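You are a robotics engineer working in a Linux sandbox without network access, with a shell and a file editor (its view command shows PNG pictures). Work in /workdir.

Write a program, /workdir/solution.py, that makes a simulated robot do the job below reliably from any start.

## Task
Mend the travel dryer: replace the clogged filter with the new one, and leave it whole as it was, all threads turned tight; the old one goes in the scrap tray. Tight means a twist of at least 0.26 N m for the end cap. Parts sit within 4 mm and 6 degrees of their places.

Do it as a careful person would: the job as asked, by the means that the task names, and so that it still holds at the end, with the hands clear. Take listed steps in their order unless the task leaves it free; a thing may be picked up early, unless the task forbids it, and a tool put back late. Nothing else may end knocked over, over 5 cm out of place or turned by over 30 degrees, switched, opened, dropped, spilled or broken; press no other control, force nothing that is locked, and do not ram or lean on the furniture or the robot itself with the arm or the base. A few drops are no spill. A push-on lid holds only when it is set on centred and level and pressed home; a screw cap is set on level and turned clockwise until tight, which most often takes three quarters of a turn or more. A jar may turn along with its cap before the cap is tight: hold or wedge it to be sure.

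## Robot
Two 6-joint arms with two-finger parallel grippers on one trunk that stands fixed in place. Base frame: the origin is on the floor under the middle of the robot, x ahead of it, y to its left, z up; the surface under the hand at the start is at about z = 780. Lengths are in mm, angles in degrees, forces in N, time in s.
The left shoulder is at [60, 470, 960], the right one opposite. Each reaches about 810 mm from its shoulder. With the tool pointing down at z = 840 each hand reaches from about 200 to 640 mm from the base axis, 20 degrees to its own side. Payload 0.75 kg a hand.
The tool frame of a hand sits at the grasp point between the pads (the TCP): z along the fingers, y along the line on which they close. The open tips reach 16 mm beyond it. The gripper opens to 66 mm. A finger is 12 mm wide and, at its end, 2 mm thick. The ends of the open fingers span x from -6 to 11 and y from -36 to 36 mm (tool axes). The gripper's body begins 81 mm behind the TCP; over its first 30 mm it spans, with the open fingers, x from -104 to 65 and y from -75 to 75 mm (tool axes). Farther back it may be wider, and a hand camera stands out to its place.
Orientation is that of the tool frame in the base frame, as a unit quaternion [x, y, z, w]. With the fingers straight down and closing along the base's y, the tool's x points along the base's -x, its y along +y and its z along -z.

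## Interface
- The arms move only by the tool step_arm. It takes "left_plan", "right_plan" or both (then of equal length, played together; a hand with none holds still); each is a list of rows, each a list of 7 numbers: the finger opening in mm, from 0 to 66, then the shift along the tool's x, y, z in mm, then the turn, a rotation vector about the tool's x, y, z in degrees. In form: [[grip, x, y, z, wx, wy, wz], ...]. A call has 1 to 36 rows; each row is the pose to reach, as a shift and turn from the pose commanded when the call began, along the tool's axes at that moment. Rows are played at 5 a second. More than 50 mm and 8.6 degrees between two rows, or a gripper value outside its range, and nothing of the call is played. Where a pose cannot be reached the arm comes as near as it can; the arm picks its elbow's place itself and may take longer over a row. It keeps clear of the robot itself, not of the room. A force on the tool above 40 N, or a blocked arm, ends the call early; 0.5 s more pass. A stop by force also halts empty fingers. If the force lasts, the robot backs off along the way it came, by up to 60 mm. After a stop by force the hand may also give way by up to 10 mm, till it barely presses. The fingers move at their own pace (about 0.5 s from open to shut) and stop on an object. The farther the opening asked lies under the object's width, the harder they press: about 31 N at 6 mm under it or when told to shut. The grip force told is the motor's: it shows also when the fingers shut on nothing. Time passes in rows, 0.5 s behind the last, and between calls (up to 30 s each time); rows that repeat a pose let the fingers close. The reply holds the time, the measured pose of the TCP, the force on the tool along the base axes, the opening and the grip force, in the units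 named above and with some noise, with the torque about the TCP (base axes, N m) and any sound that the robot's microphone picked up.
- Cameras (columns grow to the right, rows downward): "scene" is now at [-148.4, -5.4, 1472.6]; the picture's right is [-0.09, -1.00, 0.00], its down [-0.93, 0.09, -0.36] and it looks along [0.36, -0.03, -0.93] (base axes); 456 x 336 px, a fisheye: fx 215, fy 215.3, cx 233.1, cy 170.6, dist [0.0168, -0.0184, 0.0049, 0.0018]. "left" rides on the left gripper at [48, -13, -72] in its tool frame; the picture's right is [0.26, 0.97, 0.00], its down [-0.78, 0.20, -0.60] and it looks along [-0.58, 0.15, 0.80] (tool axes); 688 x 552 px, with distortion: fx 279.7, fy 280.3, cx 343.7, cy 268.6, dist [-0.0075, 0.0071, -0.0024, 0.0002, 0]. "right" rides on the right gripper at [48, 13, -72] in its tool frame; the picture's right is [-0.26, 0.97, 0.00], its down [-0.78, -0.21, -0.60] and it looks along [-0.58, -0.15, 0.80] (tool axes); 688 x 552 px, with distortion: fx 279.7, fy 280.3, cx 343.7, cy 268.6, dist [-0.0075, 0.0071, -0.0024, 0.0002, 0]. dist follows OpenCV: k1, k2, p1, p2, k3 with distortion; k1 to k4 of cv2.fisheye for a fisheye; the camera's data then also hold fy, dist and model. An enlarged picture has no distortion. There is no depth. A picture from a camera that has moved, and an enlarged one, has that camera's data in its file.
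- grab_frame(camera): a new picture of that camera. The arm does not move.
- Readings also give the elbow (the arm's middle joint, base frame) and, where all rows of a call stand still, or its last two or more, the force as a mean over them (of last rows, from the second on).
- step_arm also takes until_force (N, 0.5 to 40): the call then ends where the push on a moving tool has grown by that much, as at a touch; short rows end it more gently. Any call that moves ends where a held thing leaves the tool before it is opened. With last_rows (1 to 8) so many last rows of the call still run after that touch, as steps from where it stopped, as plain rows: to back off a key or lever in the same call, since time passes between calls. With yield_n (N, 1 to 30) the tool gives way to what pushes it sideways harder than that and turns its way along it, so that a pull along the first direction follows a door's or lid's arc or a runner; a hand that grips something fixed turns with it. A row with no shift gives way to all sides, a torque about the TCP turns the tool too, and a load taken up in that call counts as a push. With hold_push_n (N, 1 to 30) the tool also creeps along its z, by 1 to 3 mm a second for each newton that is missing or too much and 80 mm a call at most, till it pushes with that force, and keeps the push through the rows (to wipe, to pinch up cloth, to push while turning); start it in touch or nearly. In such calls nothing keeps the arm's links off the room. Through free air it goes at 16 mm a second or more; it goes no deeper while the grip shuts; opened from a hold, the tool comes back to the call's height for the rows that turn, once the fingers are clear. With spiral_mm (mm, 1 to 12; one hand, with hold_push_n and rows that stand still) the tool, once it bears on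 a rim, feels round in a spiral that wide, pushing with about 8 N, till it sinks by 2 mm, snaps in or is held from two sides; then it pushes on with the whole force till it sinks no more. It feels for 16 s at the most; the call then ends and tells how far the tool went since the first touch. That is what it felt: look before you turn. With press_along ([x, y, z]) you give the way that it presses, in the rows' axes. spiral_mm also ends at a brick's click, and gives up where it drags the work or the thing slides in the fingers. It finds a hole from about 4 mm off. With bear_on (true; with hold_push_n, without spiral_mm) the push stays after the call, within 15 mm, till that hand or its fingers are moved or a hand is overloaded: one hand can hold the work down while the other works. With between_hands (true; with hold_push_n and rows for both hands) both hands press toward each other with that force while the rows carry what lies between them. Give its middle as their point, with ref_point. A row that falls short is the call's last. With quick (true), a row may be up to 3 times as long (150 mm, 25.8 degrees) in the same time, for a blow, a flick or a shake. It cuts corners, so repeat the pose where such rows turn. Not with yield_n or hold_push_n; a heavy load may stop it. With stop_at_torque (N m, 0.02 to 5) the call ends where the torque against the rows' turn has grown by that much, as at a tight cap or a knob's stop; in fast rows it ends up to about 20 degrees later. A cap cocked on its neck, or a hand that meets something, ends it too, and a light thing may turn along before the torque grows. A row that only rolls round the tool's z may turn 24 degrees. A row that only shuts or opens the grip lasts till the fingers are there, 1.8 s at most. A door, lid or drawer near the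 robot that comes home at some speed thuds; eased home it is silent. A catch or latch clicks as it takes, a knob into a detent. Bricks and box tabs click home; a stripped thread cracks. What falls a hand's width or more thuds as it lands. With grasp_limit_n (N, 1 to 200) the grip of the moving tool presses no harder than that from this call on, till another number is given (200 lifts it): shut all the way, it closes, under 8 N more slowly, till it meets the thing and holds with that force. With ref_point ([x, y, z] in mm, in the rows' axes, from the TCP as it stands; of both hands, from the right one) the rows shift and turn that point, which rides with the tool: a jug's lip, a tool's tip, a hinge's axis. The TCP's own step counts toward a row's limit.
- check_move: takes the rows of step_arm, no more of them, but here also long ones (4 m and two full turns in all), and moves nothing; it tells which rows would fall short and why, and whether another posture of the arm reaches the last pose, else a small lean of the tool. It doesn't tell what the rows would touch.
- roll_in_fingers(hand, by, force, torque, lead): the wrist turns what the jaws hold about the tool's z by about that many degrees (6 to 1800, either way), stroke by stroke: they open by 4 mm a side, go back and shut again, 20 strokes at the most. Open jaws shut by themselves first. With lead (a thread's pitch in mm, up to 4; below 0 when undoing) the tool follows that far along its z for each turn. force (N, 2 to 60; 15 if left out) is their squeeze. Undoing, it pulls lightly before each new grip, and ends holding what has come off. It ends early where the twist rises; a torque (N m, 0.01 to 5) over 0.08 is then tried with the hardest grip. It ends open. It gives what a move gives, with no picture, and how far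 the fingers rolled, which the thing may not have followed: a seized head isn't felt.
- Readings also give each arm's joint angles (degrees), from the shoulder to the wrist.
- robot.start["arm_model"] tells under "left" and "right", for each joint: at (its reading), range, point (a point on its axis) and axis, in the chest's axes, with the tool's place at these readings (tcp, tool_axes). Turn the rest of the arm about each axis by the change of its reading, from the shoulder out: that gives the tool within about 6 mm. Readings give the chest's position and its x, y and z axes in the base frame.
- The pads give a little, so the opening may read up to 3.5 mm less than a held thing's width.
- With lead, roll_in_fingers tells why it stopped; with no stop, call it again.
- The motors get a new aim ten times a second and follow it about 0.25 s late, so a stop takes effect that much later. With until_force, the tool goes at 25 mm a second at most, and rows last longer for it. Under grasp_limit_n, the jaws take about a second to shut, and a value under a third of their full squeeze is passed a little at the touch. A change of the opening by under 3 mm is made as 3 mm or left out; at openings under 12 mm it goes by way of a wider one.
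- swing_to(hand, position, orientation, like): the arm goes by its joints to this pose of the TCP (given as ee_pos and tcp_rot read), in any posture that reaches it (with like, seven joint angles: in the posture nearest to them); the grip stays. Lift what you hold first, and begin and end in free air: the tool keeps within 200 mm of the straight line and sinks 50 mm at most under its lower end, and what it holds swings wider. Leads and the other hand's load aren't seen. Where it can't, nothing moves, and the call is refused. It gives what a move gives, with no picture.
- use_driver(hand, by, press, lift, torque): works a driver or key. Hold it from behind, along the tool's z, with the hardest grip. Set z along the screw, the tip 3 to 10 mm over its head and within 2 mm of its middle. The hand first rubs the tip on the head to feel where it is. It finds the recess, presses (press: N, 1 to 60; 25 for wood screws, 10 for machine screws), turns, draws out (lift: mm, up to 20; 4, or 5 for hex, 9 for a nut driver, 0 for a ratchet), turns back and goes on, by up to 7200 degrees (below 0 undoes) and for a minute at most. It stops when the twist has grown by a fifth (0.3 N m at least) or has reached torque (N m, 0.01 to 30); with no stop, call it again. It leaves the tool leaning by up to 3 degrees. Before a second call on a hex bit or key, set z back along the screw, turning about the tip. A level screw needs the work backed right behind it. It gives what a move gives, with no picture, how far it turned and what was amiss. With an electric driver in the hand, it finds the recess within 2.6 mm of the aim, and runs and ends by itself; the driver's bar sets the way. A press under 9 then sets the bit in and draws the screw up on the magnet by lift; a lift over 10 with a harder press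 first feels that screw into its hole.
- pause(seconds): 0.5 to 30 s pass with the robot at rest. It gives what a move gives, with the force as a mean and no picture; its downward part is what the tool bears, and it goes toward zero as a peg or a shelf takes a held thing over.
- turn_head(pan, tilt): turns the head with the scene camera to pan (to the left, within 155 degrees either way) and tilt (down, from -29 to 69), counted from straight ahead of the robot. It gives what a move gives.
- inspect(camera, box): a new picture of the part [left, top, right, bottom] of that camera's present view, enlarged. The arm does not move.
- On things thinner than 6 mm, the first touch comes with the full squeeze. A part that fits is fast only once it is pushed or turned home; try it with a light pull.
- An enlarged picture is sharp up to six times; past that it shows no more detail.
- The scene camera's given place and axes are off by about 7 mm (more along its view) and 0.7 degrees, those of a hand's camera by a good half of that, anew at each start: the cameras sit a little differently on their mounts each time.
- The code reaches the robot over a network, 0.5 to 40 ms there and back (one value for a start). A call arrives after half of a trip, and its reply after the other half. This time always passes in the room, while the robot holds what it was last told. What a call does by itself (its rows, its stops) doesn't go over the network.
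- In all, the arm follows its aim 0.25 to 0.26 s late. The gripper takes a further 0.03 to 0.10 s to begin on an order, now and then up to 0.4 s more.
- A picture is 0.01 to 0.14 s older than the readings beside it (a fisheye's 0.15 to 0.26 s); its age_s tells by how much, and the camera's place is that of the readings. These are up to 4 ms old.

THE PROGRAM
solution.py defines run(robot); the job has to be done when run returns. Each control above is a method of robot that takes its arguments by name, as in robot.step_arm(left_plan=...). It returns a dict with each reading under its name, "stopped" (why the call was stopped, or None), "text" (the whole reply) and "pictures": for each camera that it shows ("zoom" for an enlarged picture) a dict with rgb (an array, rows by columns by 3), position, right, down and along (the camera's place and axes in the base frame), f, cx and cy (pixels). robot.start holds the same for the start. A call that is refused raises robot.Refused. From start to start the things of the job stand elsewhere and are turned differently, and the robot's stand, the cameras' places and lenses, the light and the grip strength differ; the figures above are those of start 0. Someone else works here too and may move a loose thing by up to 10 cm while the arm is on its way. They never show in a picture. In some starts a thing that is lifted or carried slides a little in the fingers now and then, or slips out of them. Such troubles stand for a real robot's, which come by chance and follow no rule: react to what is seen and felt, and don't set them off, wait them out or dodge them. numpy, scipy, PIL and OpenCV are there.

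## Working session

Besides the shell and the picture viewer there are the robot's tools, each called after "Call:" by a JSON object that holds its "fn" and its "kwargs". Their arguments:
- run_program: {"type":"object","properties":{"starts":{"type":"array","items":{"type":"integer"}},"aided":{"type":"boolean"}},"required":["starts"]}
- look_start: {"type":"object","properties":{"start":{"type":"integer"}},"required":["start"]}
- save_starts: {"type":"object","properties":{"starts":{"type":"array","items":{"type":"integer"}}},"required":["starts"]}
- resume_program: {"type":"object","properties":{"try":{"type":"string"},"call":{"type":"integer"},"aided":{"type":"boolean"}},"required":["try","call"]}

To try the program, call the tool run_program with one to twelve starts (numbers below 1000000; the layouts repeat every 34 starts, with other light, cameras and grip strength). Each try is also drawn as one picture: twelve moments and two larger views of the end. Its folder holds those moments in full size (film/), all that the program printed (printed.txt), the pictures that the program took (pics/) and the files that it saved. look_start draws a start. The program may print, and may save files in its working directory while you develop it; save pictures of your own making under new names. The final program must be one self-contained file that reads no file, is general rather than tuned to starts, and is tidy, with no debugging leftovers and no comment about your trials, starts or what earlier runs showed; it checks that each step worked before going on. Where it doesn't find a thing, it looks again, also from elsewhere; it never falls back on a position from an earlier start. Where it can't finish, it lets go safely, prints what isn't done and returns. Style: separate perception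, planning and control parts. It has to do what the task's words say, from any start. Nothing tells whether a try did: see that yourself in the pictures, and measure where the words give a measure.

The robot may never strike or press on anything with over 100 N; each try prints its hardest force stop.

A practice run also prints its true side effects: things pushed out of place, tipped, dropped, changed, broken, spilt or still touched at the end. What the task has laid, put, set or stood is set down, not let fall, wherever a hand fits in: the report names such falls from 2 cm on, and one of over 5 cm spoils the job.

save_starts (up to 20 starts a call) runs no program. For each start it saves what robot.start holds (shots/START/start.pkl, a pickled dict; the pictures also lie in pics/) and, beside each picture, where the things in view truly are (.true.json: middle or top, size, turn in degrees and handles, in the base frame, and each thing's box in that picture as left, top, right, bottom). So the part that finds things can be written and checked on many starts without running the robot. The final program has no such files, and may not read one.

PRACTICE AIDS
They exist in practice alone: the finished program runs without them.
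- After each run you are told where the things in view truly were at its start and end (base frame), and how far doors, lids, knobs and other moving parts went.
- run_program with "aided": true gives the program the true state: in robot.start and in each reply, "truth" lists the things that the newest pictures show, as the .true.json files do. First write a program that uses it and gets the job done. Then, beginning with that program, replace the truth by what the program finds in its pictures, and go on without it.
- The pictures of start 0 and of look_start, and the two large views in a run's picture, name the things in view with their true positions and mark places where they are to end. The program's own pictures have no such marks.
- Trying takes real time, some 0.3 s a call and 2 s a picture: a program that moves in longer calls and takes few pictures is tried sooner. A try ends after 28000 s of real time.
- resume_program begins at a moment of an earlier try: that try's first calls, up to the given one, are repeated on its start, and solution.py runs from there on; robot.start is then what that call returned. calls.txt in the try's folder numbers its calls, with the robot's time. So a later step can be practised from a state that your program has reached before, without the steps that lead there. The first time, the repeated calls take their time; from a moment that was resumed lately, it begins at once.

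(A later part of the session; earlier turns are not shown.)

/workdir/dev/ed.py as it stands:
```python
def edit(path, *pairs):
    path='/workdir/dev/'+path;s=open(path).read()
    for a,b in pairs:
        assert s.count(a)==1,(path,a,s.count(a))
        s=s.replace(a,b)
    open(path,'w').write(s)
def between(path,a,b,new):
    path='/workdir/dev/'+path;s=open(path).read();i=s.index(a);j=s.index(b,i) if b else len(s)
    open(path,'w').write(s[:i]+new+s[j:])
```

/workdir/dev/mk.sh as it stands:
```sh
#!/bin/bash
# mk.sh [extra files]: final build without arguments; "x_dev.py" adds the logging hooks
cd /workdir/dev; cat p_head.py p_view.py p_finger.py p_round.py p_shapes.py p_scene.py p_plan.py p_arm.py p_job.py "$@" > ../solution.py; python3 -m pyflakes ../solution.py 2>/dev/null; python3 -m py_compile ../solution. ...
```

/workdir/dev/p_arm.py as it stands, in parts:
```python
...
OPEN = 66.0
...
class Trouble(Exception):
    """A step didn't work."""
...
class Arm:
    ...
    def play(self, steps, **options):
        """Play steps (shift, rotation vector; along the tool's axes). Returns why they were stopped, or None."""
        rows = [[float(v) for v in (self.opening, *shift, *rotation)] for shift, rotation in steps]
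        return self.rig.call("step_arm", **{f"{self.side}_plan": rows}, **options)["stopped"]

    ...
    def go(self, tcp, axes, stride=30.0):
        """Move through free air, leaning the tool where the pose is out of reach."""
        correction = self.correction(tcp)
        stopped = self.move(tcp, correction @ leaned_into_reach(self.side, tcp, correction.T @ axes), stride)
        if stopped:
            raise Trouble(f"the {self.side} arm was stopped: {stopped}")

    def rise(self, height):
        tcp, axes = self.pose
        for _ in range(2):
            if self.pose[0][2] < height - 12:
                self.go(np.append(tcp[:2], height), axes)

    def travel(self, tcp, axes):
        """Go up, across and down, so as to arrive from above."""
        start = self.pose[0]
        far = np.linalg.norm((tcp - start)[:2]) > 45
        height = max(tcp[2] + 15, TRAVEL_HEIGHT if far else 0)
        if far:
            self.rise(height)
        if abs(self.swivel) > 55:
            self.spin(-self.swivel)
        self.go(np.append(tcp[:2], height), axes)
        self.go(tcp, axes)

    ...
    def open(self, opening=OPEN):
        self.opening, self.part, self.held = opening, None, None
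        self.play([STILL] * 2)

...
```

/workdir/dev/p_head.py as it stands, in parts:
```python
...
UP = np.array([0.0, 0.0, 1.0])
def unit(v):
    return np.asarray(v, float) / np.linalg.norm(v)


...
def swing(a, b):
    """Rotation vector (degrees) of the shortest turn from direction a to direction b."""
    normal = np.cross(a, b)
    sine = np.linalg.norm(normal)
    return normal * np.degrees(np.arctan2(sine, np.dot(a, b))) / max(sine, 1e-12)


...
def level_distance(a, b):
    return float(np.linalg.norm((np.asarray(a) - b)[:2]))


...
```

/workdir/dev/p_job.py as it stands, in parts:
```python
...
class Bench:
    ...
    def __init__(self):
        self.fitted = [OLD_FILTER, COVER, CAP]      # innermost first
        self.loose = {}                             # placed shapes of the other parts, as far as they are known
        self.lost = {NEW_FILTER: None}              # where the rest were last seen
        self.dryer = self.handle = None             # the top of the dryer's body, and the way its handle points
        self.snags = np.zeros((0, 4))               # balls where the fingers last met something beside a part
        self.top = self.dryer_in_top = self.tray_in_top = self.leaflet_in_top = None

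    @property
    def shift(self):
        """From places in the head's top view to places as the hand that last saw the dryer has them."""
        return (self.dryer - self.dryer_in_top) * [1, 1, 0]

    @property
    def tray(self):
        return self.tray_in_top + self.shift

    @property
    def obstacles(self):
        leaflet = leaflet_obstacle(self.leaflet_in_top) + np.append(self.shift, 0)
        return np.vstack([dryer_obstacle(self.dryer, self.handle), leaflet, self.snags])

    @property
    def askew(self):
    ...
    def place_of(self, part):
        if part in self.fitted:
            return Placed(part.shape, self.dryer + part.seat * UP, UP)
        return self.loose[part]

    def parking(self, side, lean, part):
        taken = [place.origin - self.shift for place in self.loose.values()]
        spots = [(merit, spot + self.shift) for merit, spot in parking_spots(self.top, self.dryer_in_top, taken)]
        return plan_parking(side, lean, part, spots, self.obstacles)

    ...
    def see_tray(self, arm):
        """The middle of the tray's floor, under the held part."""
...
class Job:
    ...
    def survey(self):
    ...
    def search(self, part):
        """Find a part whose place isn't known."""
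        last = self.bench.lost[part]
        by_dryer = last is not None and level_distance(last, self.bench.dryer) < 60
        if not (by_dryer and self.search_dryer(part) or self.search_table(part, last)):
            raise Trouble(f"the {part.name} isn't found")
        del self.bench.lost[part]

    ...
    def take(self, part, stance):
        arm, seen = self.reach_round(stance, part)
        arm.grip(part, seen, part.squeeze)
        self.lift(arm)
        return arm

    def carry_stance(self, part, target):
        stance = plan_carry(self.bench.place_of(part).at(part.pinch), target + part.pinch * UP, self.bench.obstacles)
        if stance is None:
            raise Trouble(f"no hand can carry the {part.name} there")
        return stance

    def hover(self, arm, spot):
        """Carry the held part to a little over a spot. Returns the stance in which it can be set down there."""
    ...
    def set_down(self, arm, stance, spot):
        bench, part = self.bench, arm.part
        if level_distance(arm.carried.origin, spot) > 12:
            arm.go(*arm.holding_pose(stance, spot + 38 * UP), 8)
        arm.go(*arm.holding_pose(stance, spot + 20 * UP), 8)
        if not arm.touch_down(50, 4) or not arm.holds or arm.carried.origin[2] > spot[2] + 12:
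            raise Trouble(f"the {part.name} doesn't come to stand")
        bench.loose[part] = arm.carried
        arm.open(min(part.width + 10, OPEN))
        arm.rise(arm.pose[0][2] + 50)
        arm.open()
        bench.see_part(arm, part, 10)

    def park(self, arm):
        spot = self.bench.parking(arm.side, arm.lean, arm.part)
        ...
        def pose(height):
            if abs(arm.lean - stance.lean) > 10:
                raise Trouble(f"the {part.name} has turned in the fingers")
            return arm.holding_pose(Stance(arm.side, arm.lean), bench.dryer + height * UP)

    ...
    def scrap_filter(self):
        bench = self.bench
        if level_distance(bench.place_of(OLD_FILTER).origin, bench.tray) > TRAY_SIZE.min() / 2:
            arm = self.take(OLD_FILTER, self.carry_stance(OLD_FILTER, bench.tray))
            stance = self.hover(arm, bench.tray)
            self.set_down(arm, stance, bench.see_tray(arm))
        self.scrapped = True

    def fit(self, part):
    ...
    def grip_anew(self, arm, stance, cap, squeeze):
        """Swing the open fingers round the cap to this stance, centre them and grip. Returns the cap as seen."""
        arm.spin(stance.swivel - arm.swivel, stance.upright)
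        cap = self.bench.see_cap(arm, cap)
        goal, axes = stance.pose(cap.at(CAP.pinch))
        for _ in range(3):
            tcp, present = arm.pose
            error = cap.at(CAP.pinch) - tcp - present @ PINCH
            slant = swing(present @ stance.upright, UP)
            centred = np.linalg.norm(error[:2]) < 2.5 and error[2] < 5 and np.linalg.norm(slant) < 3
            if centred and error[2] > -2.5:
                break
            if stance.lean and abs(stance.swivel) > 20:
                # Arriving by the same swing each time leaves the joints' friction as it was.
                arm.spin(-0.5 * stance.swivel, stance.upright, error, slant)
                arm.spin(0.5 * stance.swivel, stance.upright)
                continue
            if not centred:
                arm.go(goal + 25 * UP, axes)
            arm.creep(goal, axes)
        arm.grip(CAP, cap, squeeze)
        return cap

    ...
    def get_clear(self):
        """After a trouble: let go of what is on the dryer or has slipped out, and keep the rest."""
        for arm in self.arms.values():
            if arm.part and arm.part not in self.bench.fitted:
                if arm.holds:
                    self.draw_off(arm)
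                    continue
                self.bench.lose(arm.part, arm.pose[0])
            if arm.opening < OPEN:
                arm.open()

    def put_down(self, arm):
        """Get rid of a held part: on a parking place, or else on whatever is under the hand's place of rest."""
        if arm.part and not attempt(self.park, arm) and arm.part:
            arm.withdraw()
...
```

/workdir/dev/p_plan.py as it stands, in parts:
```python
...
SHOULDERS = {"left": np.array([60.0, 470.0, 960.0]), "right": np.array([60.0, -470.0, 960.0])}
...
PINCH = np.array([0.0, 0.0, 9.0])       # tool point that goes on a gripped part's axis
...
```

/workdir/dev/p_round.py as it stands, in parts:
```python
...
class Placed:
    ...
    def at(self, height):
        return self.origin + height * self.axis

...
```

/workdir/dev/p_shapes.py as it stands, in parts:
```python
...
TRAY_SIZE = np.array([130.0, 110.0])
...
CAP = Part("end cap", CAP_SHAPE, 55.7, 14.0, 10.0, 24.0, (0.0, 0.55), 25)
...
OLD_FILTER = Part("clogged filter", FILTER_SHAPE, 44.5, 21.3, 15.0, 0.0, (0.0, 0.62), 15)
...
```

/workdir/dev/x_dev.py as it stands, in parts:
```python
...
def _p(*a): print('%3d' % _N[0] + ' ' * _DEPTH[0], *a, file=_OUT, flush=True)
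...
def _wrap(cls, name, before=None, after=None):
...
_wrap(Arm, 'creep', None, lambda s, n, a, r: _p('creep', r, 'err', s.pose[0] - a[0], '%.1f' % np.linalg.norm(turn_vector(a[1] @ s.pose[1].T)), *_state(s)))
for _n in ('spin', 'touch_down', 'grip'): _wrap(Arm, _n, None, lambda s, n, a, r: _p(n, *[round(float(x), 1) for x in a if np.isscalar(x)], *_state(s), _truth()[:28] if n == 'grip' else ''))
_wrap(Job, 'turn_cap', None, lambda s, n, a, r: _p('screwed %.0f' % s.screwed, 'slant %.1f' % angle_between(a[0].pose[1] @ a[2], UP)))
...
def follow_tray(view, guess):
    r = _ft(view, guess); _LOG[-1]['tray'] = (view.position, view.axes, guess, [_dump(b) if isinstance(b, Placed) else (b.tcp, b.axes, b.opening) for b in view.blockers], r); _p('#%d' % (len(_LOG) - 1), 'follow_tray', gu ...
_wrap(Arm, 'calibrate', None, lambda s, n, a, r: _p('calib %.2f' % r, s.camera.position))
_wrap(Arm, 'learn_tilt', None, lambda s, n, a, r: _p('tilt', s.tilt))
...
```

Call:
{"fn": "resume_program", "kwargs": {"try": "045_start1056", "call": 166, "aided": true}}

```text
start 1056: the program ran to its end; ended at 254 s after 2 calls; force stops 0; side effects: td old is still touched; picture: runs/055_start1056/film.png
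truly, at the start (base frame, mm): dryer stand middle [321.0, 34.0, 838.0], turned -83.0 degrees; cordless travel dryer middle [323.0, 14.0, 872.0], turned -83.0 degrees; new filter middle [316.0, 223.0, 799.0], turned -76.0 degrees; mesh cover middle [316.0, 74.0, 932.0], turned -83.0 degrees; end cap middle [316.0, 74.0, 952.0], turned -83.0 degrees; scrap tray top [319.0, -218.0, 784.0], turned -89.0 degrees; filter board middle [316.0, 223.0, 784.0], turned -76.0 degrees; scrap tray middle [319.0, -218.0, 793.0], turned -89.0 degrees; dryer leaflet middle [669.0, 24.0, 913.0], turned -105.0 degrees
truly, at the end (base frame, mm): dryer stand middle [321.0, 34.0, 838.0], turned -83.0 degrees; cordless travel dryer middle [323.0, 13.0, 872.0], turned -83.0 degrees; new filter middle [316.0, 223.0, 799.0], turned -76.0 degrees; mesh cover middle [449.0, 239.0, 792.0], turned -56.0 degrees; end cap middle [288.0, 353.0, 788.0], turned -51.0 degrees; clogged filter middle [319.0, -216.0, 796.0], turned -131.0 degrees; scrap tray top [290.0, -216.0, 784.0], turned -89.0 degrees; scrap tray middle [290.0, -216.0, 793.0], turned -89.0 degrees; filter board middle [316.0, 223.0, 784.0], turned -76.0 degrees; tail comb middle [245.0, -570.0, 759.0], turned -82.0 degrees; hairbrush middle [563.0, 486.0, 796.0], turned 9.0 degrees; hairbrush middle [574.0, 340.0, 796.0], turned 1.0 degrees; dryer leaflet middle [669.0, 24.0, 913.0], turned -105.0 degrees; hair clump middle [635.0, 498.0, 816.0]; hair clump middle [646.0, 342.0, 814.0]
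[304.8, -208.5, 804.3] [ 0.36  0.14 -0.92] [-0.29  0.96  0.03] [1.0, 1.1, -0.9] 44.8 [('clogged filter', [319.0, -216.0, 796.0], -131.0, 1), ('scrap tray', [290.0, -216.0, 793.0], -89.0, 0)]
```

Call:
{"fn": "resume_program", "kwargs": {"try": "045_start1056", "call": 168, "aided": true}}

```text
start 1056: the program ran to its end; ended at 257 s after 2 calls; force stops 0; side effects: scrap tray is still touched; picture: runs/056_start1056/film.png
truly, at the start (base frame, mm): dryer stand middle [321.0, 34.0, 838.0], turned -83.0 degrees; cordless travel dryer middle [323.0, 14.0, 872.0], turned -83.0 degrees; new filter middle [316.0, 223.0, 799.0], turned -76.0 degrees; mesh cover middle [316.0, 74.0, 932.0], turned -83.0 degrees; end cap middle [316.0, 74.0, 952.0], turned -83.0 degrees; scrap tray top [319.0, -218.0, 784.0], turned -89.0 degrees; filter board middle [316.0, 223.0, 784.0], turned -76.0 degrees; scrap tray middle [319.0, -218.0, 793.0], turned -89.0 degrees; dryer leaflet middle [669.0, 24.0, 913.0], turned -105.0 degrees
truly, at the end (base frame, mm): dryer stand middle [321.0, 34.0, 838.0], turned -83.0 degrees; cordless travel dryer middle [323.0, 13.0, 872.0], turned -83.0 degrees; new filter middle [316.0, 223.0, 799.0], turned -76.0 degrees; mesh cover middle [449.0, 239.0, 792.0], turned -56.0 degrees; end cap middle [288.0, 353.0, 788.0], turned -51.0 degrees; clogged filter middle [319.0, -214.0, 795.0], turned -131.0 degrees; scrap tray top [290.0, -213.0, 784.0], turned -88.0 degrees; scrap tray middle [290.0, -213.0, 793.0], turned -88.0 degrees; filter board middle [316.0, 223.0, 784.0], turned -76.0 degrees; tail comb middle [245.0, -570.0, 759.0], turned -82.0 degrees; hairbrush middle [563.0, 486.0, 796.0], turned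 9.0 degrees; hairbrush middle [574.0, 340.0, 796.0], turned 1.0 degrees; dryer leaflet middle [669.0, 24.0, 913.0], turned -105.0 degrees; hair clump middle [635.0, 498.0, 816.0]; hair clump middle [646.0, 342.0, 814.0]
[305.9, -208.3, 804.1] [ 0.36  0.14 -0.92] [-0.29  0.96  0.04] [1.2, 1.0, 0.2] 54.9 [('clogged filter', [319.0, -214.0, 795.0], -131.0, 0), ('scrap tray', [290.0, -213.0, 793.0], -88.0, 0)]
```

Call:
{"fn": "resume_program", "kwargs": {"try": "045_start1056", "call": 165, "aided": true}}

```text
start 1056: the program ran to its end; ended at 252 s after 2 calls; force stops 0; side effects: td old is still touched; picture: runs/057_start1056/film.png
truly, at the start (base frame, mm): dryer stand middle [321.0, 34.0, 838.0], turned -83.0 degrees; cordless travel dryer middle [323.0, 14.0, 872.0], turned -83.0 degrees; new filter middle [316.0, 223.0, 799.0], turned -76.0 degrees; mesh cover middle [316.0, 74.0, 932.0], turned -83.0 degrees; end cap middle [316.0, 74.0, 952.0], turned -83.0 degrees; scrap tray top [319.0, -218.0, 784.0], turned -89.0 degrees; filter board middle [316.0, 223.0, 784.0], turned -76.0 degrees; scrap tray middle [319.0, -218.0, 793.0], turned -89.0 degrees; dryer leaflet middle [669.0, 24.0, 913.0], turned -105.0 degrees
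truly, at the end (base frame, mm): dryer stand middle [321.0, 34.0, 838.0], turned -83.0 degrees; cordless travel dryer middle [323.0, 13.0, 872.0], turned -83.0 degrees; new filter middle [316.0, 223.0, 799.0], turned -76.0 degrees; mesh cover middle [449.0, 239.0, 792.0], turned -56.0 degrees; end cap middle [288.0, 353.0, 788.0], turned -51.0 degrees; clogged filter middle [316.0, -217.0, 814.0], turned -132.0 degrees; scrap tray top [319.0, -218.0, 784.0], turned -89.0 degrees; scrap tray middle [319.0, -218.0, 793.0], turned -89.0 degrees; filter board middle [316.0, 223.0, 784.0], turned -76.0 degrees; tail comb middle [245.0, -570.0, 759.0], turned -82.0 degrees; hairbrush middle [563.0, 486.0, 796.0], turned 9.0 degrees; hairbrush middle [574.0, 340.0, 796.0], turned 1.0 degrees; dryer leaflet middle [669.0, 24.0, 913.0], turned -105.0 degrees; hair clump middle [635.0, 498.0, 816.0]; hair clump middle [646.0, 342.0, 814.0]
[304.3, -208.5, 824.3] [ 0.36  0.14 -0.92] [-0.29  0.96  0.03] [1.1, 1.7, 1.9] 44.8 [('clogged filter', [316.0, -217.0, 814.0], -132.0, 2), ('scrap tray', [319.0, -218.0, 793.0], -89.0, 0)]
```

```bash
cd /workdir
python3 - <<'EOF'
import glob,re
n=0
for d in sorted(glob.glob('runs/0[234]*/dev.txt')):
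    L=open(d).read().split('\n')
    dr=[(l[:4],re.search(r'dry\[(.*?)\]/(-?\d+)/(\w+)',l)) for l in L if 'dry[' in l]
    dr=[(a,[int(x) for x in m[1].split(',')],int(m[2]),m[3]) for a,m in dr if m]
    if not dr: continue
    n+=1
    z0,y0=dr[0][1][2],dr[0][2]
    bad=[x for x in dr if abs(x[1][2]-z0)>3 or abs((x[2]-y0+180)%360-180)>6]
    caps=[(l[:4],int(m[1].split(',')[2])) for l in L if ' grip ' in l for m in [re.search(r'cap\[(.*?)\]',l)] if m]
    hi=[c for c in caps if c[1]>960]
    if bad or hi: print(d,dr[0][1:],bad[:1],bad[-1:],'last',dr[-1],hi)
print(n)
EOF
```

```text
runs/040_start142/dev.txt ([420, 106, 872], -107, '0') [(' 43 ', [420, 107, 877], -107, '1')] [(' 86 ', [421, 105, 887], -108, '1')] last ('107 ', [421, 106, 872], -107, '0') []
runs/040_start146/dev.txt ([428, -31, 872], -73, '0') [(' 46 ', [428, -31, 877], -73, '1')] [('111 ', [428, -31, 889], -74, '1')] last ('139 ', [428, -32, 872], -73, '0') []
runs/044_start206/dev.txt ([323, 14, 872], -83, '0') [(' 47 ', [324, 13, 886], -82, '0')] [(' 70 ', [323, 14, 886], -82, '1')] last (' 93 ', [324, 13, 872], -82, '0') []
runs/044_start207/dev.txt ([459, -103, 872], -77, '0') [(' 50 ', [460, -102, 882], -76, '0')] [(' 99 ', [458, -103, 886], -77, '0')] last ('128 ', [459, -103, 872], -76, '0') []
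runs/044_start210/dev.txt ([420, 106, 872], -107, '0') [(' 45 ', [421, 105, 887], -106, '0')] [(' 66 ', [421, 106, 886], -107, '0')] last (' 85 ', [420, 105, 872], -107, '0') []
runs/044_start228/dev.txt ([406, 46, 872], -147, '0') [(' 49 ', [407, 47, 887], -148, '0')] [(' 90 ', [407, 46, 889], -147, '1')] last ('119 ', [406, 47, 872], -147, '0') []
runs/044_start231/dev.txt ([389, 146, 872], -81, '0') [(' 49 ', [389, 145, 887], -81, '0')] [(' 75 ', [389, 145, 887], -81, '0')] last (' 92 ', [390, 145, 872], -81, '0') []
runs/044_start232/dev.txt ([294, 55, 872], -88, '0') [(' 52 ', [294, 54, 888], -88, '0')] [(' 75 ', [295, 55, 886], -87, '0')] last (' 99 ', [295, 54, 872], -88, '0') []
84
```

```bash
cd /workdir; grep -n -A60 '> screw_on' runs/041_start185/dev.txt | cut -c1-200 | tail -45; grep -A40 '> tighten' runs/041_start185/dev.txt | cut -c1-200 | tail -22
```

```text
196-284   < take left 
197-288    #48 see_held q0.73 [ 358.5  133.8 1006.1] d [ 0.  -0.2  0.2] tilt [-0.2 -0.2] tool [-0.6  0.  18. ] [ 0.4 -0.1]
198-288    #48 see_dryer q0.61 [357.8 134.2 919.6] d [ 0.1 -0.3 -0.1] tilt [ 0.  -0.1] tool [  0.5  -0.8 104.5] [0.4 0.2]
199-288   over [ 0.8 86.5] cap[361,139,1014]/-75/1 cov[
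200-293   creep True err [ 0.2 -0.2  0.5] 0.1 l t385 [357.5 134.3 985.7] F [0.3, -0.2, 1.7] M [0.07, 0.08, -0.01] w 55.8 24.4 sw0
201-294    #49 see_held q0.70 [357.9 134.  967.6] d [-0.1  0.1 -0.1] tilt [0.  0.1] tool [-0.5 -0.  18.1] [ 0.4 -0. ]
202-294    #49 see_dryer q0.62 [357.6 134.6 919.7] d [-0.1  0.4  0.1] tilt [ 0. -0.] tool [-0.  -0.2 66. ] [ 0.3 -0.1]
203-294   over [ 0.6 47.8] cap[360,139,976]/-75/0 cov[3
204-298   creep True err [-0.1 -0.6 -0.1] 0.1 l t390 [357.1 134.2 971.2] F [0.7, -0.6, 1.1] M [0.04, 0.11, 0.0] w 55.8 24.7 sw0
205-299    ! stopped in row 3 (left hand): the force on the tool changed by as much as was asked; the commanded pose now lies on the row's line, as far along as the tool got
206-300    ! stopped in row 4 (left hand): the force on the tool changed by as much as was asked; the commanded pose now lies on the row's line, as far along as the tool got
207-300   touch_down 25.0 4.0 l t392 [356.7 135.6 968. ] F [-1.3, 1.4, -1.9] M [-0.14, -0.12, 0.02] w 55.8 24.4 sw-0 
208-301    #50 see_held q0.78 [357.  135.3 950.2] d [-0.1 -0.   0.3] tilt [-0.   0.3] tool [-0.4 -0.  17.8] [0.6 0.1]
209-301    #50 see_dryer q0.53 [357.2 135.  919.6] d [-0.4  0.4 -0.1] tilt [-0.1  0. ] tool [-0.9 -0.4 48.4] [ 0.5 -0.1]
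210-301   over [ 0.4 30.6] cap[360,140,958]/-75/0 cov[3
211-301  < bring left cap[360,140,958]/-75/0 cov[358,140,932]/-78/0 old[319,-114,795]/-81/0 new[359,140,931]/-114/0 dry[373,81,872]/-78/0
212-302   spin -90.0 l t396 [358.8 135.3 967.4] F [2.9, -2.5, 2.9] M [0.03, -0.12, 0.05] w 55.8 24.9 sw-90 
213-302  screwed 90 slant 0.3
214-304  spin 245.2 l t400 [357.7 135.2 966.3] F [1.1, -2.4, 1.1] M [0.1, 0.08, -0.03] w 65.9 0.1 sw155 
215-305  #51 see_cap q0.71 [357.8 133.3 949.3] d [-0.8 -1.7 -0.3] tilt [-0.7 -0.2] tool [ 1.8  0.6 17. ] [-0.5  0.6]
216-306  grip 25.0 l t402 [357.4 135.1 966.2] F [1.3, -2.2, 1.1] M [0.05, 0.11, -0.03] w 56.2 22.9 sw155 cap[360,140,957]/-164/0 cov[
217-307   spin -309.9 l t411 [357.8 134.2 964.8] F [4.1, -3.5, 4.1] M [0.02, 0.2, 0.04] w 56.2 23.2 sw-154 
218-307  screwed 399 slant 0.4
219-309  spin 309.6 l t416 [356.1 134.6 963.4] F [0.1, 0.4, -0.7] M [-0.04, -0.05, -0.02] w 65.9 0.1 sw155 
220-310  #52 see_cap q0.71 [358.9 132.9 947.6] d [-0.7 -0.6 -0.3] tilt [-0.7 -0. ] tool [ 2.4 -2.2 15.8] [-0.3  0.8]
221-319  creep True err [-0.3  0.9 -1.7] 0.1 l t425 [358.6 133.9 964.9] F [-2.2, 2.0, -0.7] M [-0.13, -0.02, 0.01] w 65.9 0.1 sw155
222-320  grip 25.0 l t426 [358.7 133.9 964.8] F [-2.0, 1.6, 0.8] M [-0.09, 0.02, -0.03] w 55.4 24.8 sw155 cap[361,139,956]/-113/0 cov[
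223-321   spin -310.2 l t435 [360.1 134.  963.1] F [0.1, 1.3, 3.7] M [-0.18, -0.08, 0.03] w 55.4 25.5 sw-155 
224-321  screwed 709 slant 0.1
225-323  spin 309.7 l t440 [358.4 133.  962.4] F [0.2, 0.3, 1.1] M [0.08, 0.02, -0.05] w 65.5 0.0 sw154 
226-324  #53 see_cap q0.70 [358.8 132.7 946. ] d [-2.2 -0.9  0.1] tilt [-0.6 -0. ] tool [ 0.4 -0.3 16.4] [-0.1  0.8]
227-325  grip 25.0 l t441 [358.6 133.  962.1] F [1.1, -1.6, 4.5] M [0.1, 0.14, -0.05] w 55.4 24.5 sw154 cap[360,139,954]/-63/0 cov[3
228-326   spin -309.4 l t451 [359.2 133.  961.1] F [-0.7, 1.4, -0.5] M [-0.2, -0.08, 0.04] w 55.4 25.0 sw-154 
229-326  screwed 1017 slant 0.1
230-328  spin 309.3 l t456 [357.8 133.  960.2] F [-1.3, 1.3, -0.6] M [-0.11, 0.0, -0.01] w 65.9 0.0 sw155 
231-329  #54 see_cap q0.68 [358.9 133.1 944.2] d [-0.6  0.2 -0.8] tilt [-0.5 -0.1] tool [ 0.2 -1.1 16. ] [0.1 0.6]
232-330  grip 25.0 l t458 [358.2 133.3 960.2] F [0.0, 0.3, 0.2] M [0.07, 0.01, -0.04] w 55.8 24.6 sw155 cap[360,139,952]/-11/0 cov[3
233-331    ! stopped in row 10 (left hand): the torque grew by the amount asked; the commanded pose is now the measured one
234-331   spin -309.6 l t461 [357.5 133.1 959.8] F [-2.3, 2.4, 0.0] M [-0.09, -0.06, -0.51] w 55.8 24.7 sw84 
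235-331  screwed 1088 slant 0.2
236-333  spin -76.9 l t463 [358.3 133.5 959.7] F [-0.6, -0.5, 0.7] M [-0.05, 0.0, 0.02] w 65.9 0.1 sw11 
237-334  #55 see_cap q0.71 [357.2 134.3 943.7] d [ 0.1  1.4 -0.1] tilt [-0.   0.3] tool [ 1.3 -0.1 16. ] [0.3 0.1]
238-335  grip 40.0 l t465 [358.5 133.6 959.7] F [0.2, -0.4, 0.1] M [0.15, 0.09, 0.0] w 55.4 27.8 sw10 cap[360,139,952]/-79/0 cov[3
239-335  > tighten left Stance(side='left', lean=0, swivel=0.0)
240-336    spin -1.5 l t466 [358.8 133.9 959.7] F [-0.2, 0.3, 0.5] M [0.07, -0.13, 0.06] w 55.4 27.9 sw9 
335  > tighten left Stance(side='left', lean=0, swivel=0.0)
336    spin -1.5 l t466 [358.8 133.9 959.7] F [-0.2, 0.3, 0.5] M [0.07, -0.13, 0.06] w 55.4 27.9 sw9 
336   screwed 1089 slant 0.1
337    spin -1.5 l t467 [359.1 133.6 959.9] F [1.5, -1.4, 1.5] M [0.04, 0.21, 0.27] w 55.4 27.8 sw9 
337   screwed 1089 slant 0.0
338    spin -1.5 l t468 [359.6 134.  959.9] F [0.2, -2.2, 0.3] M [-0.22, 0.14, 0.42] w 55.4 28.3 sw9 
338   screwed 1090 slant 0.1
338  < tighten True 
344  #56 sizeup_dryer q0.67 [358.  134.7 920. ] d [ 0.7 -0.3  0. ] tilt [-0.1  0.2] tool [-48.3   0.4 103.8] [0.2 0.4]
344  tilt [-0.5  1.9  0. ]
344  #56 see_on q0.77 [358.  134.9 944.2] d [-0.   0.1 24.1] tilt [-0.   0.3] tool [-48.4   0.2  79.7] [0.4 0.6]
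344 < screw_on  cap[361,140,952]/-80/0 cov[360,139,932]/-79/0 old[319,-114,795]/-81/0 new[361,139,931]/-115/0 dry[373,81,872]/-79/0
```

```bash
cd /workdir; python3 - <<'EOF'
import glob,re,numpy as np
ys=[]
for d in sorted(glob.glob('runs/0[34]*/dev.txt')):
    L=open(d).read().split('\n')
    for i,l in enumerate(L):
        if 'see_cap' in l and 'tool' in l:
            t=[float(x) for x in re.search(r'tool \[(.*?)\]',l)[1].split()]
            tl=[float(x) for x in re.search(r'tool \[.*?\] \[(.*?)\]',l)[1].split()]
            ys.append((abs(t[1]),d.split('/')[1],l[:4],t,tl,L[i+1][:100]))
a=np.array([y[0] for y in ys]);print(len(a),np.histogram(a,bins=[0,1,2,2.5,3,3.5,4,4.5,5,9])[0])
for y in sorted(ys)[-25:]: print(*y)
EOF
```

```text
657 [336 202  61  30  17   5   3   2   1]
3.1 030_start24 362  [4.1, -3.1, 25.3] [-0.9, 10.3] 363  spin -30.0 l t466 [450.2  73.1 957.9] F [6.3, -5.2, 1.0] M [0.08, 0.06, 0.03] w 65.6 0.1 sw31 
3.1 030_start3  74  [4.6, 3.1, 15.7] [-0.6, 19.1]  75  spin 27.5 r t120 [440.9 -46.8 955.3] F [5.4, 7.2, -0.3] M [-0.12, 0.08, -0.02] w 66.0 0.0 sw-29
3.1 038_start127 374  [1.6, -3.1, 20.1] [-2.0, 15.4] 375  spin -30.0 l t517 [339.9 -20.9 969.7] F [0.7, -2.2, -0.6] M [0.11, -0.02, -0.01] w 65.9 0.1 sw3
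3.1 039_start150  81  [2.3, 3.1, 18.4] [-0.8, 11.7]  82  spin 30.0 l t154 [384.7  44.3 958.2] F [5.8, -5.6, 1.1] M [0.05, 0.07, 0.02] w 65.5 0.0 sw-31 
3.1 041_start185  39  [2.6, 3.1, 12.4] [-0.5, 1.1]  48  creep True err [-0.5  0.   0.7] 0.5 l t66 [358.4 133.7 965. ] F [-1.1, 2.5, 0.1] M [0.01, 0.04,
3.1 041_start189 343  [1.7, -3.1, 19.3] [-0.1, 11.5] 344  spin -30.0 l t473 [423.6  49.1 956.3] F [5.7, -7.8, 1.1] M [0.1, 0.02, 0.01] w 65.9 0.1 sw31 
3.2 032_start28 337  [1.0, -3.2, 17.0] [1.1, 2.7] 346  creep True err [-0.3  0.8 -0.9] 0.3 l t454 [288.4 117.2 965.7] F [-0.2, 0.2, 1.8] M [0.06, 0.03
3.2 034_start29 380  [0.6, -3.2, 18.2] [0.0, 1.1] 388  creep True err [-0.   1.1 -0.4] 0.4 l t520 [313.9 138.2 961.2] F [-2.5, 2.1, -0.8] M [-0.12, -0
3.2 038_start127 425  [4.6, -3.2, 18.2] [0.1, 12.1] 432  creep True err [-1.4 -0.6 -1.7] 0.3 l t639 [340.5 -17.4 964.5] F [4.0, -7.4, 0.9] M [0.07, 0.08
3.2 041_start171 347  [1.7, -3.2, 20.4] [-0.3, 14.0] 348  spin -30.0 l t477 [371.6  12.5 956.8] F [4.9, -7.0, 0.9] M [0.07, 0.02, 0.03] w 65.9 0.2 sw30 
3.2 041_start174 333  [2.8, -3.2, 18.4] [-0.4, 12.8] 334  spin -30.0 l t478 [371.7   6.3 956.3] F [2.9, -5.2, -0.1] M [0.04, 0.01, 0.02] w 66.1 0.1 sw30 
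3.3 038_start102 438  [0.2, -3.3, 17.4] [1.7, 1.1] 443  creep True err [0.3 0.5 0. ] 0.2 r t602 [340.7  -2.9 965.4] F [4.1, 7.4, 1.0] M [-0.14, 0.02, -
3.3 038_start122  43  [-0.2, 3.3, 17.1] [0.1, 0.5]  51  creep True err [ 0.1 -0.8 -3.7] 0.3 r t80 [352.  -14.8 964.2] F [2.8, 3.1, 2.0] M [-0.1, 0.03, 
3.4 037_start17 568  [5.8, -3.4, 21.9] [-2.8, 20.4] 569  spin -27.5 r t786 [316.2  65.8 962.8] F [3.9, 6.9, 0.6] M [-0.03, 0.08, 0.02] w 65.9 0.1 sw29 
3.6 041_start201 340  [2.7, -3.6, 20.1] [-1.2, 12.5] 341  spin -30.0 l t474 [456.6  83.  958.2] F [3.6, -5.6, -0.4] M [-0.01, -0.02, -0.06] w 65.5 0.0 sw
3.7 032_start26 336  [4.8, -3.7, 17.7] [-0.3, 11.1] 337  spin -30.0 r t443 [343.1  -0.5 953.4] F [4.9, 7.4, 0.0] M [-0.09, 0.07, 0.01] w 66.1 0.0 sw31 
3.7 040_start146  36  [3.5, 3.7, 18.5] [-0.2, 15.7]  37  spin 30.0 l t48 [411.3  25.6 952.4] F [5.4, -5.9, 0.5] M [0.08, 0.1, -0.03] w 66.1 0.0 sw-30 
3.8 034_start31 328  [2.3, -3.8, 18.6] [-0.9, 13.1] 329  spin -30.0 l t438 [455.5  83.7 957.6] F [4.8, -5.8, 1.0] M [0.11, 0.02, 0.0] w 65.8 0.0 sw30 
3.9 041_start180 336  [3.8, -3.9, 20.2] [-0.9, 12.3] 337  spin -30.0 l t466 [404.8  19.4 957.9] F [5.0, -7.6, 0.8] M [0.1, 0.03, 0.04] w 66.0 0.0 sw31 
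4.1 041_start173  53  [4.9, 4.1, 13.3] [-0.4, 19.6]  54  spin 27.5 r t88 [442.7 -48.2 952.2] F [4.8, 6.0, 0.1] M [-0.14, 0.06, -0.05] w 65.7 0.0 sw-28 
4.2 039_start137 347  [4.5, -4.2, 19.7] [-0.6, 14.0] 348  spin -30.0 l t493 [372.3  12.3 957.2] F [3.3, -7.8, 0.8] M [0.09, 0.04, 0.0] w 66.0 0.2 sw31 
4.4 041_start194 380  [4.4, -4.4, 24.0] [0.7, 10.3] 381  spin -30.0 l t530 [451.3  76.3 959.5] F [5.4, -5.5, -0.6] M [0.07, 0.02, -0.01] w 65.5 0.1 sw31
4.5 041_start194  40  [2.2, 4.5, 13.8] [-0.8, 12.0]  41  spin 30.0 l t61 [458.1  79.9 956.9] F [4.8, -3.1, 0.3] M [-0.01, 0.01, -0.02] w 65.9 0.1 sw-30 
4.7 030_start24  33  [3.6, 4.7, 20.9] [0.3, 11.8]  34  spin 30.0 l t41 [459.5  78.4 958.1] F [6.9, -5.5, 0.8] M [0.03, 0.07, -0.02] w 65.9 0.1 sw-31 
5.5 044_start228  38  [0.4, 5.5, 14.7] [-1.1, 15.7]  39  spin 30.0 l t60 [458.1  78.5 958.4] F [6.2, -4.4, 0.4] M [0.05, 0.07, -0.09] w 66.0 0.1 sw-30 
```

```bash
cd /workdir/dev; python3 - <<'EOF'
exec(open('ed.py').read())
edit('p_arm.py',('''    def travel(self, tcp, axes):
''','''    def back_off(self):
        """Draw the open fingers sideways off the cap: one that rubs on it while rising takes the dryer along."""
        tcp, axes = self.pose
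        back = unit(axes[:, 0] * [1, 1, 0])
        back *= np.sign(back @ (SHOULDERS[self.side] - tcp))
        self.play([(way * back @ axes, np.zeros(3)) for way in (8, 16, 24, 30, 30)])

    def travel(self, tcp, axes):
'''),
('''    @property
    def width(self):
''','''    @property
    def pinch_point(self):
        tcp, axes = self.pose
        return tcp + axes @ PINCH

    @property
    def width(self):
'''))
edit('p_job.py',
('''            tcp, present = arm.pose
            error = cap.at(CAP.pinch) - tcp - present @ PINCH
            slant = swing(present @ stance.upright, UP)
''','''            error = cap.at(CAP.pinch) - arm.pinch_point
            slant = swing(arm.pose[1] @ stance.upright, UP)
'''),
('''            if not centred:
                arm.go(goal + 25 * UP, axes)
''','''            if not centred:
                arm.back_off()
                arm.go(goal + 25 * UP, axes)
'''),
('''                arm.open()
                arm.rise(arm.pose[0][2] + 50)
                bench.check_fitted''','''                arm.open()
                arm.back_off()
                arm.rise(arm.pose[0][2] + 55)
                bench.check_fitted'''),
('''        if level_distance(bench.place_of(OLD_FILTER).origin, bench.tray) > TRAY_SIZE.min() / 2:
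            arm = self.take(OLD_FILTER, self.carry_stance(OLD_FILTER, bench.tray))
            stance = self.hover(arm, bench.tray)
            self.set_down(arm, stance, bench.see_tray(arm))
        self.scrapped = True
''','''        if not bench.in_tray(OLD_FILTER):
            arm = self.take(OLD_FILTER, self.carry_stance(OLD_FILTER, bench.tray))
            stance = self.hover(arm, bench.tray)
            self.set_down(arm, stance, bench.see_tray(arm))
            self.survey()
        if not bench.in_tray(OLD_FILTER):
            raise Trouble("the clogged filter stands beside the scrap tray")
        self.scrapped = True
'''),
('''    def parking(self, side, lean, part):
''','''    def in_tray(self, part):
        return level_distance(self.place_of(part).origin, self.tray) < TRAY_SIZE.min() / 2

    def round_cap(self, arm):
        """Whether this hand's fingers are round the cap on the dryer."""
        return (self.dryer is not None and CAP in self.fitted
                and np.linalg.norm(arm.pinch_point - self.place_of(CAP).at(CAP.pinch + 2)) < 10)

    def parking(self, side, lean, part):
'''),
('''            if arm.opening < OPEN:
                arm.open()

''','''            if arm.opening < OPEN:
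                arm.open()
            if self.bench.round_cap(arm):
                arm.back_off()

'''))
s=open('x_dev.py').read()
s=s.replace("for _n in ('spin', 'touch_down', 'grip'):","for _n in ('spin', 'touch_down', 'grip', 'back_off'):")
s=s.replace("_p('#%d' % (len(_LOG) - 1), 'follow_tray'","_p('#%d' % (len(_LOG) - 1), 'follow_tray'")
s=s.replace("_wrap(Arm, 'calibrate'","_wrap(Bench, 'in_tray', None, lambda s, n, a, r: _p('in_tray', r, '%.0f' % level_distance(s.place_of(a[0]).origin, s.tray), _T.get('scrap tray', {}).get('centre'), _T.get('clogged filter', {}).get('centre')))\n_wrap(Arm, 'calibrate'")
open('x_dev.py','w').write(s)
EOF
cd ..; dev/mk.sh x_dev.py; python3 -c "
print([(n,n%34) for n in range(233,300) if n%34 in (13,14,2,23,3,24,10,20)])"
```

```text
[(240, 2), (241, 3), (248, 10), (251, 13), (252, 14), (258, 20), (261, 23), (262, 24), (274, 2), (275, 3), (282, 10), (285, 13), (286, 14), (292, 20), (295, 23), (296, 24)]
```

Call:
{"fn": "run_program", "kwargs": {"starts": [240,241,251,252,261,262], "aided": true}}

```text
start 240: the program ran to its end; ended at 590 s after 416 calls; force stops 0; side effects: none; picture: runs/058_start240/film.png
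truly, at the start (base frame, mm): dryer stand middle [321.0, 34.0, 838.0], turned -83.0 degrees; cordless travel dryer middle [323.0, 14.0, 872.0], turned -83.0 degrees; new filter middle [316.0, 223.0, 799.0], turned -76.0 degrees; mesh cover middle [316.0, 73.0, 932.0], turned -83.0 degrees; end cap middle [316.0, 73.0, 952.0], turned -83.0 degrees; scrap tray top [319.0, -218.0, 784.0], turned -89.0 degrees; filter board middle [316.0, 223.0, 784.0], turned -76.0 degrees; scrap tray middle [319.0, -218.0, 793.0], turned -89.0 degrees
truly, at the end (base frame, mm): dryer stand middle [321.0, 34.0, 838.0], turned -83.0 degrees; cordless travel dryer middle [323.0, 13.0, 872.0], turned -83.0 degrees; new filter middle [316.0, 73.0, 931.0], turned -89.0 degrees; mesh cover middle [316.0, 73.0, 932.0], turned -58.0 degrees; end cap middle [316.0, 74.0, 952.0], turned -85.0 degrees; clogged filter middle [326.0, -213.0, 795.0], turned -133.0 degrees; scrap tray top [317.0, -214.0, 784.0], turned -89.0 degrees; filter board middle [316.0, 223.0, 784.0], turned -76.0 degrees; scrap tray middle [317.0, -214.0, 793.0], turned -89.0 degrees; tail comb middle [245.0, -570.0, 759.0], turned -82.0 degrees; hairbrush middle [563.0, 486.0, 796.0], turned 9.0 degrees; hairbrush middle [574.0, 340.0, 796.0], turned 1.0 degrees; hair clump middle [635.0, 498.0, 816.0]; hair clump middle [646.0, 342.0, 814.0]
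Trouble: the mesh cover isn't where it was.
The dryer is mended.

start 241: the program ran to its end; ended at 629 s after 433 calls; force stops 0; side effects: none; picture: runs/058_start241/film.png
truly, at the start (base frame, mm): dryer stand middle [455.0, -83.0, 838.0], turned -77.0 degrees; cordless travel dryer middle [459.0, -103.0, 872.0], turned -77.0 degrees; new filter middle [397.0, 121.0, 799.0], turned -114.0 degrees; mesh cover middle [446.0, -44.0, 932.0], turned -77.0 degrees; end cap middle [446.0, -44.0, 952.0], turned -77.0 degrees; scrap tray top [351.0, -303.0, 784.0], turned -89.0 degrees; filter board middle [397.0, 121.0, 784.0], turned -114.0 degrees; scrap tray middle [351.0, -303.0, 793.0], turned -89.0 degrees
truly, at the end (base frame, mm): dryer stand middle [455.0, -83.0, 838.0], turned -77.0 degrees; cordless travel dryer middle [459.0, -104.0, 872.0], turned -78.0 degrees; mesh cover middle [445.0, -45.0, 932.0], turned -80.0 degrees; end cap middle [446.0, -45.0, 952.0], turned -118.0 degrees; clogged filter middle [349.0, -304.0, 795.0], turned -98.0 degrees; scrap tray top [351.0, -303.0, 784.0], turned -89.0 degrees; scrap tray middle [351.0, -303.0, 793.0], turned -89.0 degrees; filter board middle [397.0, 121.0, 784.0], turned -114.0 degrees; tail comb middle [295.0, -670.0, 759.0], turned -82.0 degrees; hairbrush middle [613.0, 386.0, 796.0], turned 9.0 degrees
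truly, parts that move: sideboard top drawer slides from 0 (shut) to 400 (open) mm: 0 at the start, 0 to 0 on the way, 0 at the end; sideboard right door turns from 0 (shut) to 88 (open) degrees: 0 at the start, 0 to 0 on the way, 0 at the end
The dryer is mended.

start 251: the program ran to its end; ended at 525 s after 373 calls; force stops 0; side effects: none; picture: runs/058_start251/film.png
truly, at the start (base frame, mm): dryer stand middle [362.0, -13.0, 838.0], turned -81.0 degrees; cordless travel dryer middle [365.0, -33.0, 872.0], turned -81.0 degrees; new filter middle [323.0, 192.0, 799.0], turned -93.0 degrees; mesh cover middle [356.0, 26.0, 932.0], turned -81.0 degrees; end cap middle [356.0, 26.0, 952.0], turned -81.0 degrees; scrap tray top [311.0, -232.0, 784.0], turned -120.0 degrees; filter board middle [323.0, 192.0, 784.0], turned -93.0 degrees; scrap tray middle [311.0, -232.0, 793.0], turned -120.0 degrees; dryer leaflet middle [619.0, -33.0, 913.0], turned -69.0 degrees
truly, at the end (base frame, mm): dryer stand middle [363.0, -13.0, 838.0], turned -81.0 degrees; cordless travel dryer middle [365.0, -33.0, 872.0], turned -81.0 degrees; new filter middle [356.0, 26.0, 931.0], turned -89.0 degrees; mesh cover middle [355.0, 27.0, 932.0], turned -109.0 degrees; end cap middle [355.0, 26.0, 952.0], turned -92.0 degrees; clogged filter middle [313.0, -235.0, 795.0], turned -122.0 degrees; scrap tray top [310.0, -228.0, 784.0], turned -120.0 degrees; scrap tray middle [310.0, -228.0, 793.0], turned -120.0 degrees; filter board middle [323.0, 192.0, 784.0], turned -93.0 degrees; tail comb middle [245.0, -620.0, 759.0], turned -82.0 degrees; hairbrush middle [563.0, 436.0, 796.0], turned 9.0 degrees; hair clump middle [635.0, 448.0, 816.0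]; hairbrush middle [574.0, 290.0, 796.0], turned 1.0 degrees; hair clump middle [646.0, 292.0, 814.0]
The dryer is mended.

start 252: the program ran to its end; ended at 527 s after 371 calls; force stops 0; side effects: none; picture: runs/058_start252/film.png
truly, at the start (base frame, mm): dryer stand middle [401.0, 8.0, 838.0], turned -59.0 degrees; cordless travel dryer middle [412.0, -9.0, 872.0], turned -59.0 degrees; new filter middle [344.0, 181.0, 799.0], turned -94.0 degrees; mesh cover middle [380.0, 42.0, 932.0], turned -59.0 degrees; end cap middle [380.0, 42.0, 952.0], turned -59.0 degrees; scrap tray top [372.0, -239.0, 784.0], turned -99.0 degrees; scrap tray middle [372.0, -239.0, 793.0], turned -99.0 degrees; filter board middle [344.0, 181.0, 784.0], turned -94.0 degrees
truly, at the end (base frame, mm): dryer stand middle [401.0, 8.0, 838.0], turned -59.0 degrees; cordless travel dryer middle [412.0, -10.0, 872.0], turned -59.0 degrees; mesh cover middle [381.0, 41.0, 932.0], turned -43.0 degrees; end cap middle [381.0, 42.0, 952.0], turned -64.0 degrees; clogged filter middle [374.0, -236.0, 795.0], turned -93.0 degrees; scrap tray top [369.0, -235.0, 784.0], turned -98.0 degrees; scrap tray middle [369.0, -235.0, 793.0], turned -98.0 degrees; filter board middle [344.0, 181.0, 784.0], turned -94.0 degrees; tail comb middle [295.0, -620.0, 759.0], turned -82.0 degrees; hairbrush middle [613.0, 436.0, 796.0], turned 9.0 degrees; sideboard top drawer middle [442.0, 402.0, 640.0], slid to 0.0 (shut 0.0, open 400.0)
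truly, parts that move: sideboard top drawer slides from 0 (shut) to 400 (open) mm: 0 at the start, 0 to 0 on the way, 0 at the end; sideboard right door turns from 0 (shut) to 88 (open) degrees: 0 at the start, 0 to 0 on the way, 0 at the end
The dryer is mended.

start 261: the program ran to its end; ended at 509 s after 357 calls; force stops 0; side effects: none; picture: runs/058_start261/film.png
truly, at the start (base frame, mm): dryer stand middle [337.0, -6.0, 838.0], turned -115.0 degrees; cordless travel dryer middle [328.0, -25.0, 872.0], turned -115.0 degrees; new filter middle [349.0, 181.0, 799.0], turned -92.0 degrees; mesh cover middle [353.0, 30.0, 932.0], turned -115.0 degrees; end cap middle [353.0, 30.0, 952.0], turned -115.0 degrees; scrap tray top [297.0, -257.0, 784.0], turned -92.0 degrees; filter board middle [349.0, 181.0, 784.0], turned -92.0 degrees; scrap tray middle [297.0, -257.0, 793.0], turned -92.0 degrees; dryer leaflet middle [620.0, -60.0, 913.0], turned -104.0 degrees
truly, at the end (base frame, mm): dryer stand middle [337.0, -6.0, 838.0], turned -114.0 degrees; cordless travel dryer middle [328.0, -25.0, 872.0], turned -115.0 degrees; new filter middle [354.0, 30.0, 931.0], turned -103.0 degrees; mesh cover middle [354.0, 29.0, 932.0], turned -114.0 degrees; end cap middle [354.0, 30.0, 952.0], turned -120.0 degrees; clogged filter middle [300.0, -255.0, 795.0], turned -161.0 degrees; scrap tray top [297.0, -257.0, 784.0], turned -92.0 degrees; scrap tray middle [297.0, -257.0, 793.0], turned -92.0 degrees; filter board middle [349.0, 181.0, 784.0], turned -92.0 degrees; tail comb middle [245.0, -620.0, 759.0], turned -82.0 degrees; hairbrush middle [563.0, 436.0, 796.0], turned 9.0 degrees; hair clump middle [635.0, 448.0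, 816.0]; hairbrush middle [574.0, 290.0, 796.0], turned 1.0 degrees; hair clump middle [646.0, 292.0, 814.0]
truly, parts that move: sideboard top drawer slides from 0 (shut) to 400 (open) mm: 0 at the start, 0 to 0 on the way, 0 at the end
The dryer is mended.

start 262: the program ran to its end; ended at 603 s after 416 calls; force stops 0; side effects: none; picture: runs/058_start262/film.png
truly, at the start (base frame, mm): dryer stand middle [424.0, 57.0, 838.0], turned -147.0 degrees; cordless travel dryer middle [406.0, 46.0, 872.0], turned -147.0 degrees; new filter middle [422.0, 268.0, 799.0], turned -86.0 degrees; mesh cover middle [457.0, 79.0, 932.0], turned -147.0 degrees; end cap middle [457.0, 79.0, 952.0], turned -147.0 degrees; scrap tray top [410.0, -131.0, 784.0], turned -102.0 degrees; scrap tray middle [410.0, -131.0, 793.0], turned -102.0 degrees; filter board middle [422.0, 268.0, 784.0], turned -86.0 degrees
truly, at the end (base frame, mm): dryer stand middle [424.0, 57.0, 838.0], turned -147.0 degrees; cordless travel dryer middle [406.0, 46.0, 872.0], turned -148.0 degrees; new filter middle [458.0, 77.0, 931.0], turned -97.0 degrees; mesh cover middle [458.0, 76.0, 932.0], turned -147.0 degrees; end cap middle [457.0, 78.0, 952.0], turned -152.0 degrees; clogged filter middle [409.0, -129.0, 795.0], turned 174.0 degrees; scrap tray top [409.0, -125.0, 784.0], turned -102.0 degrees; filter board middle [422.0, 268.0, 784.0], turned -86.0 degrees; tail comb middle [345.0, -520.0, 759.0], turned -82.0 degrees; scrap tray middle [409.0, -125.0, 793.0], turned -102.0 degrees
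truly, parts that move: sideboard top drawer slides from 0 (shut) to 400 (open) mm: 0 at the start, 0 to 0 on the way, 0 at the end; sideboard middle drawer slides from 0 (shut) to 400 (open) mm: 0 at the start, 0 to 0 on the way, 0 at the end; sideboard right door turns from 0 (shut) to 88 (open) degrees: 0 at the start, 0 to 0 on the way, 0 at the end
The dryer is mended.
```

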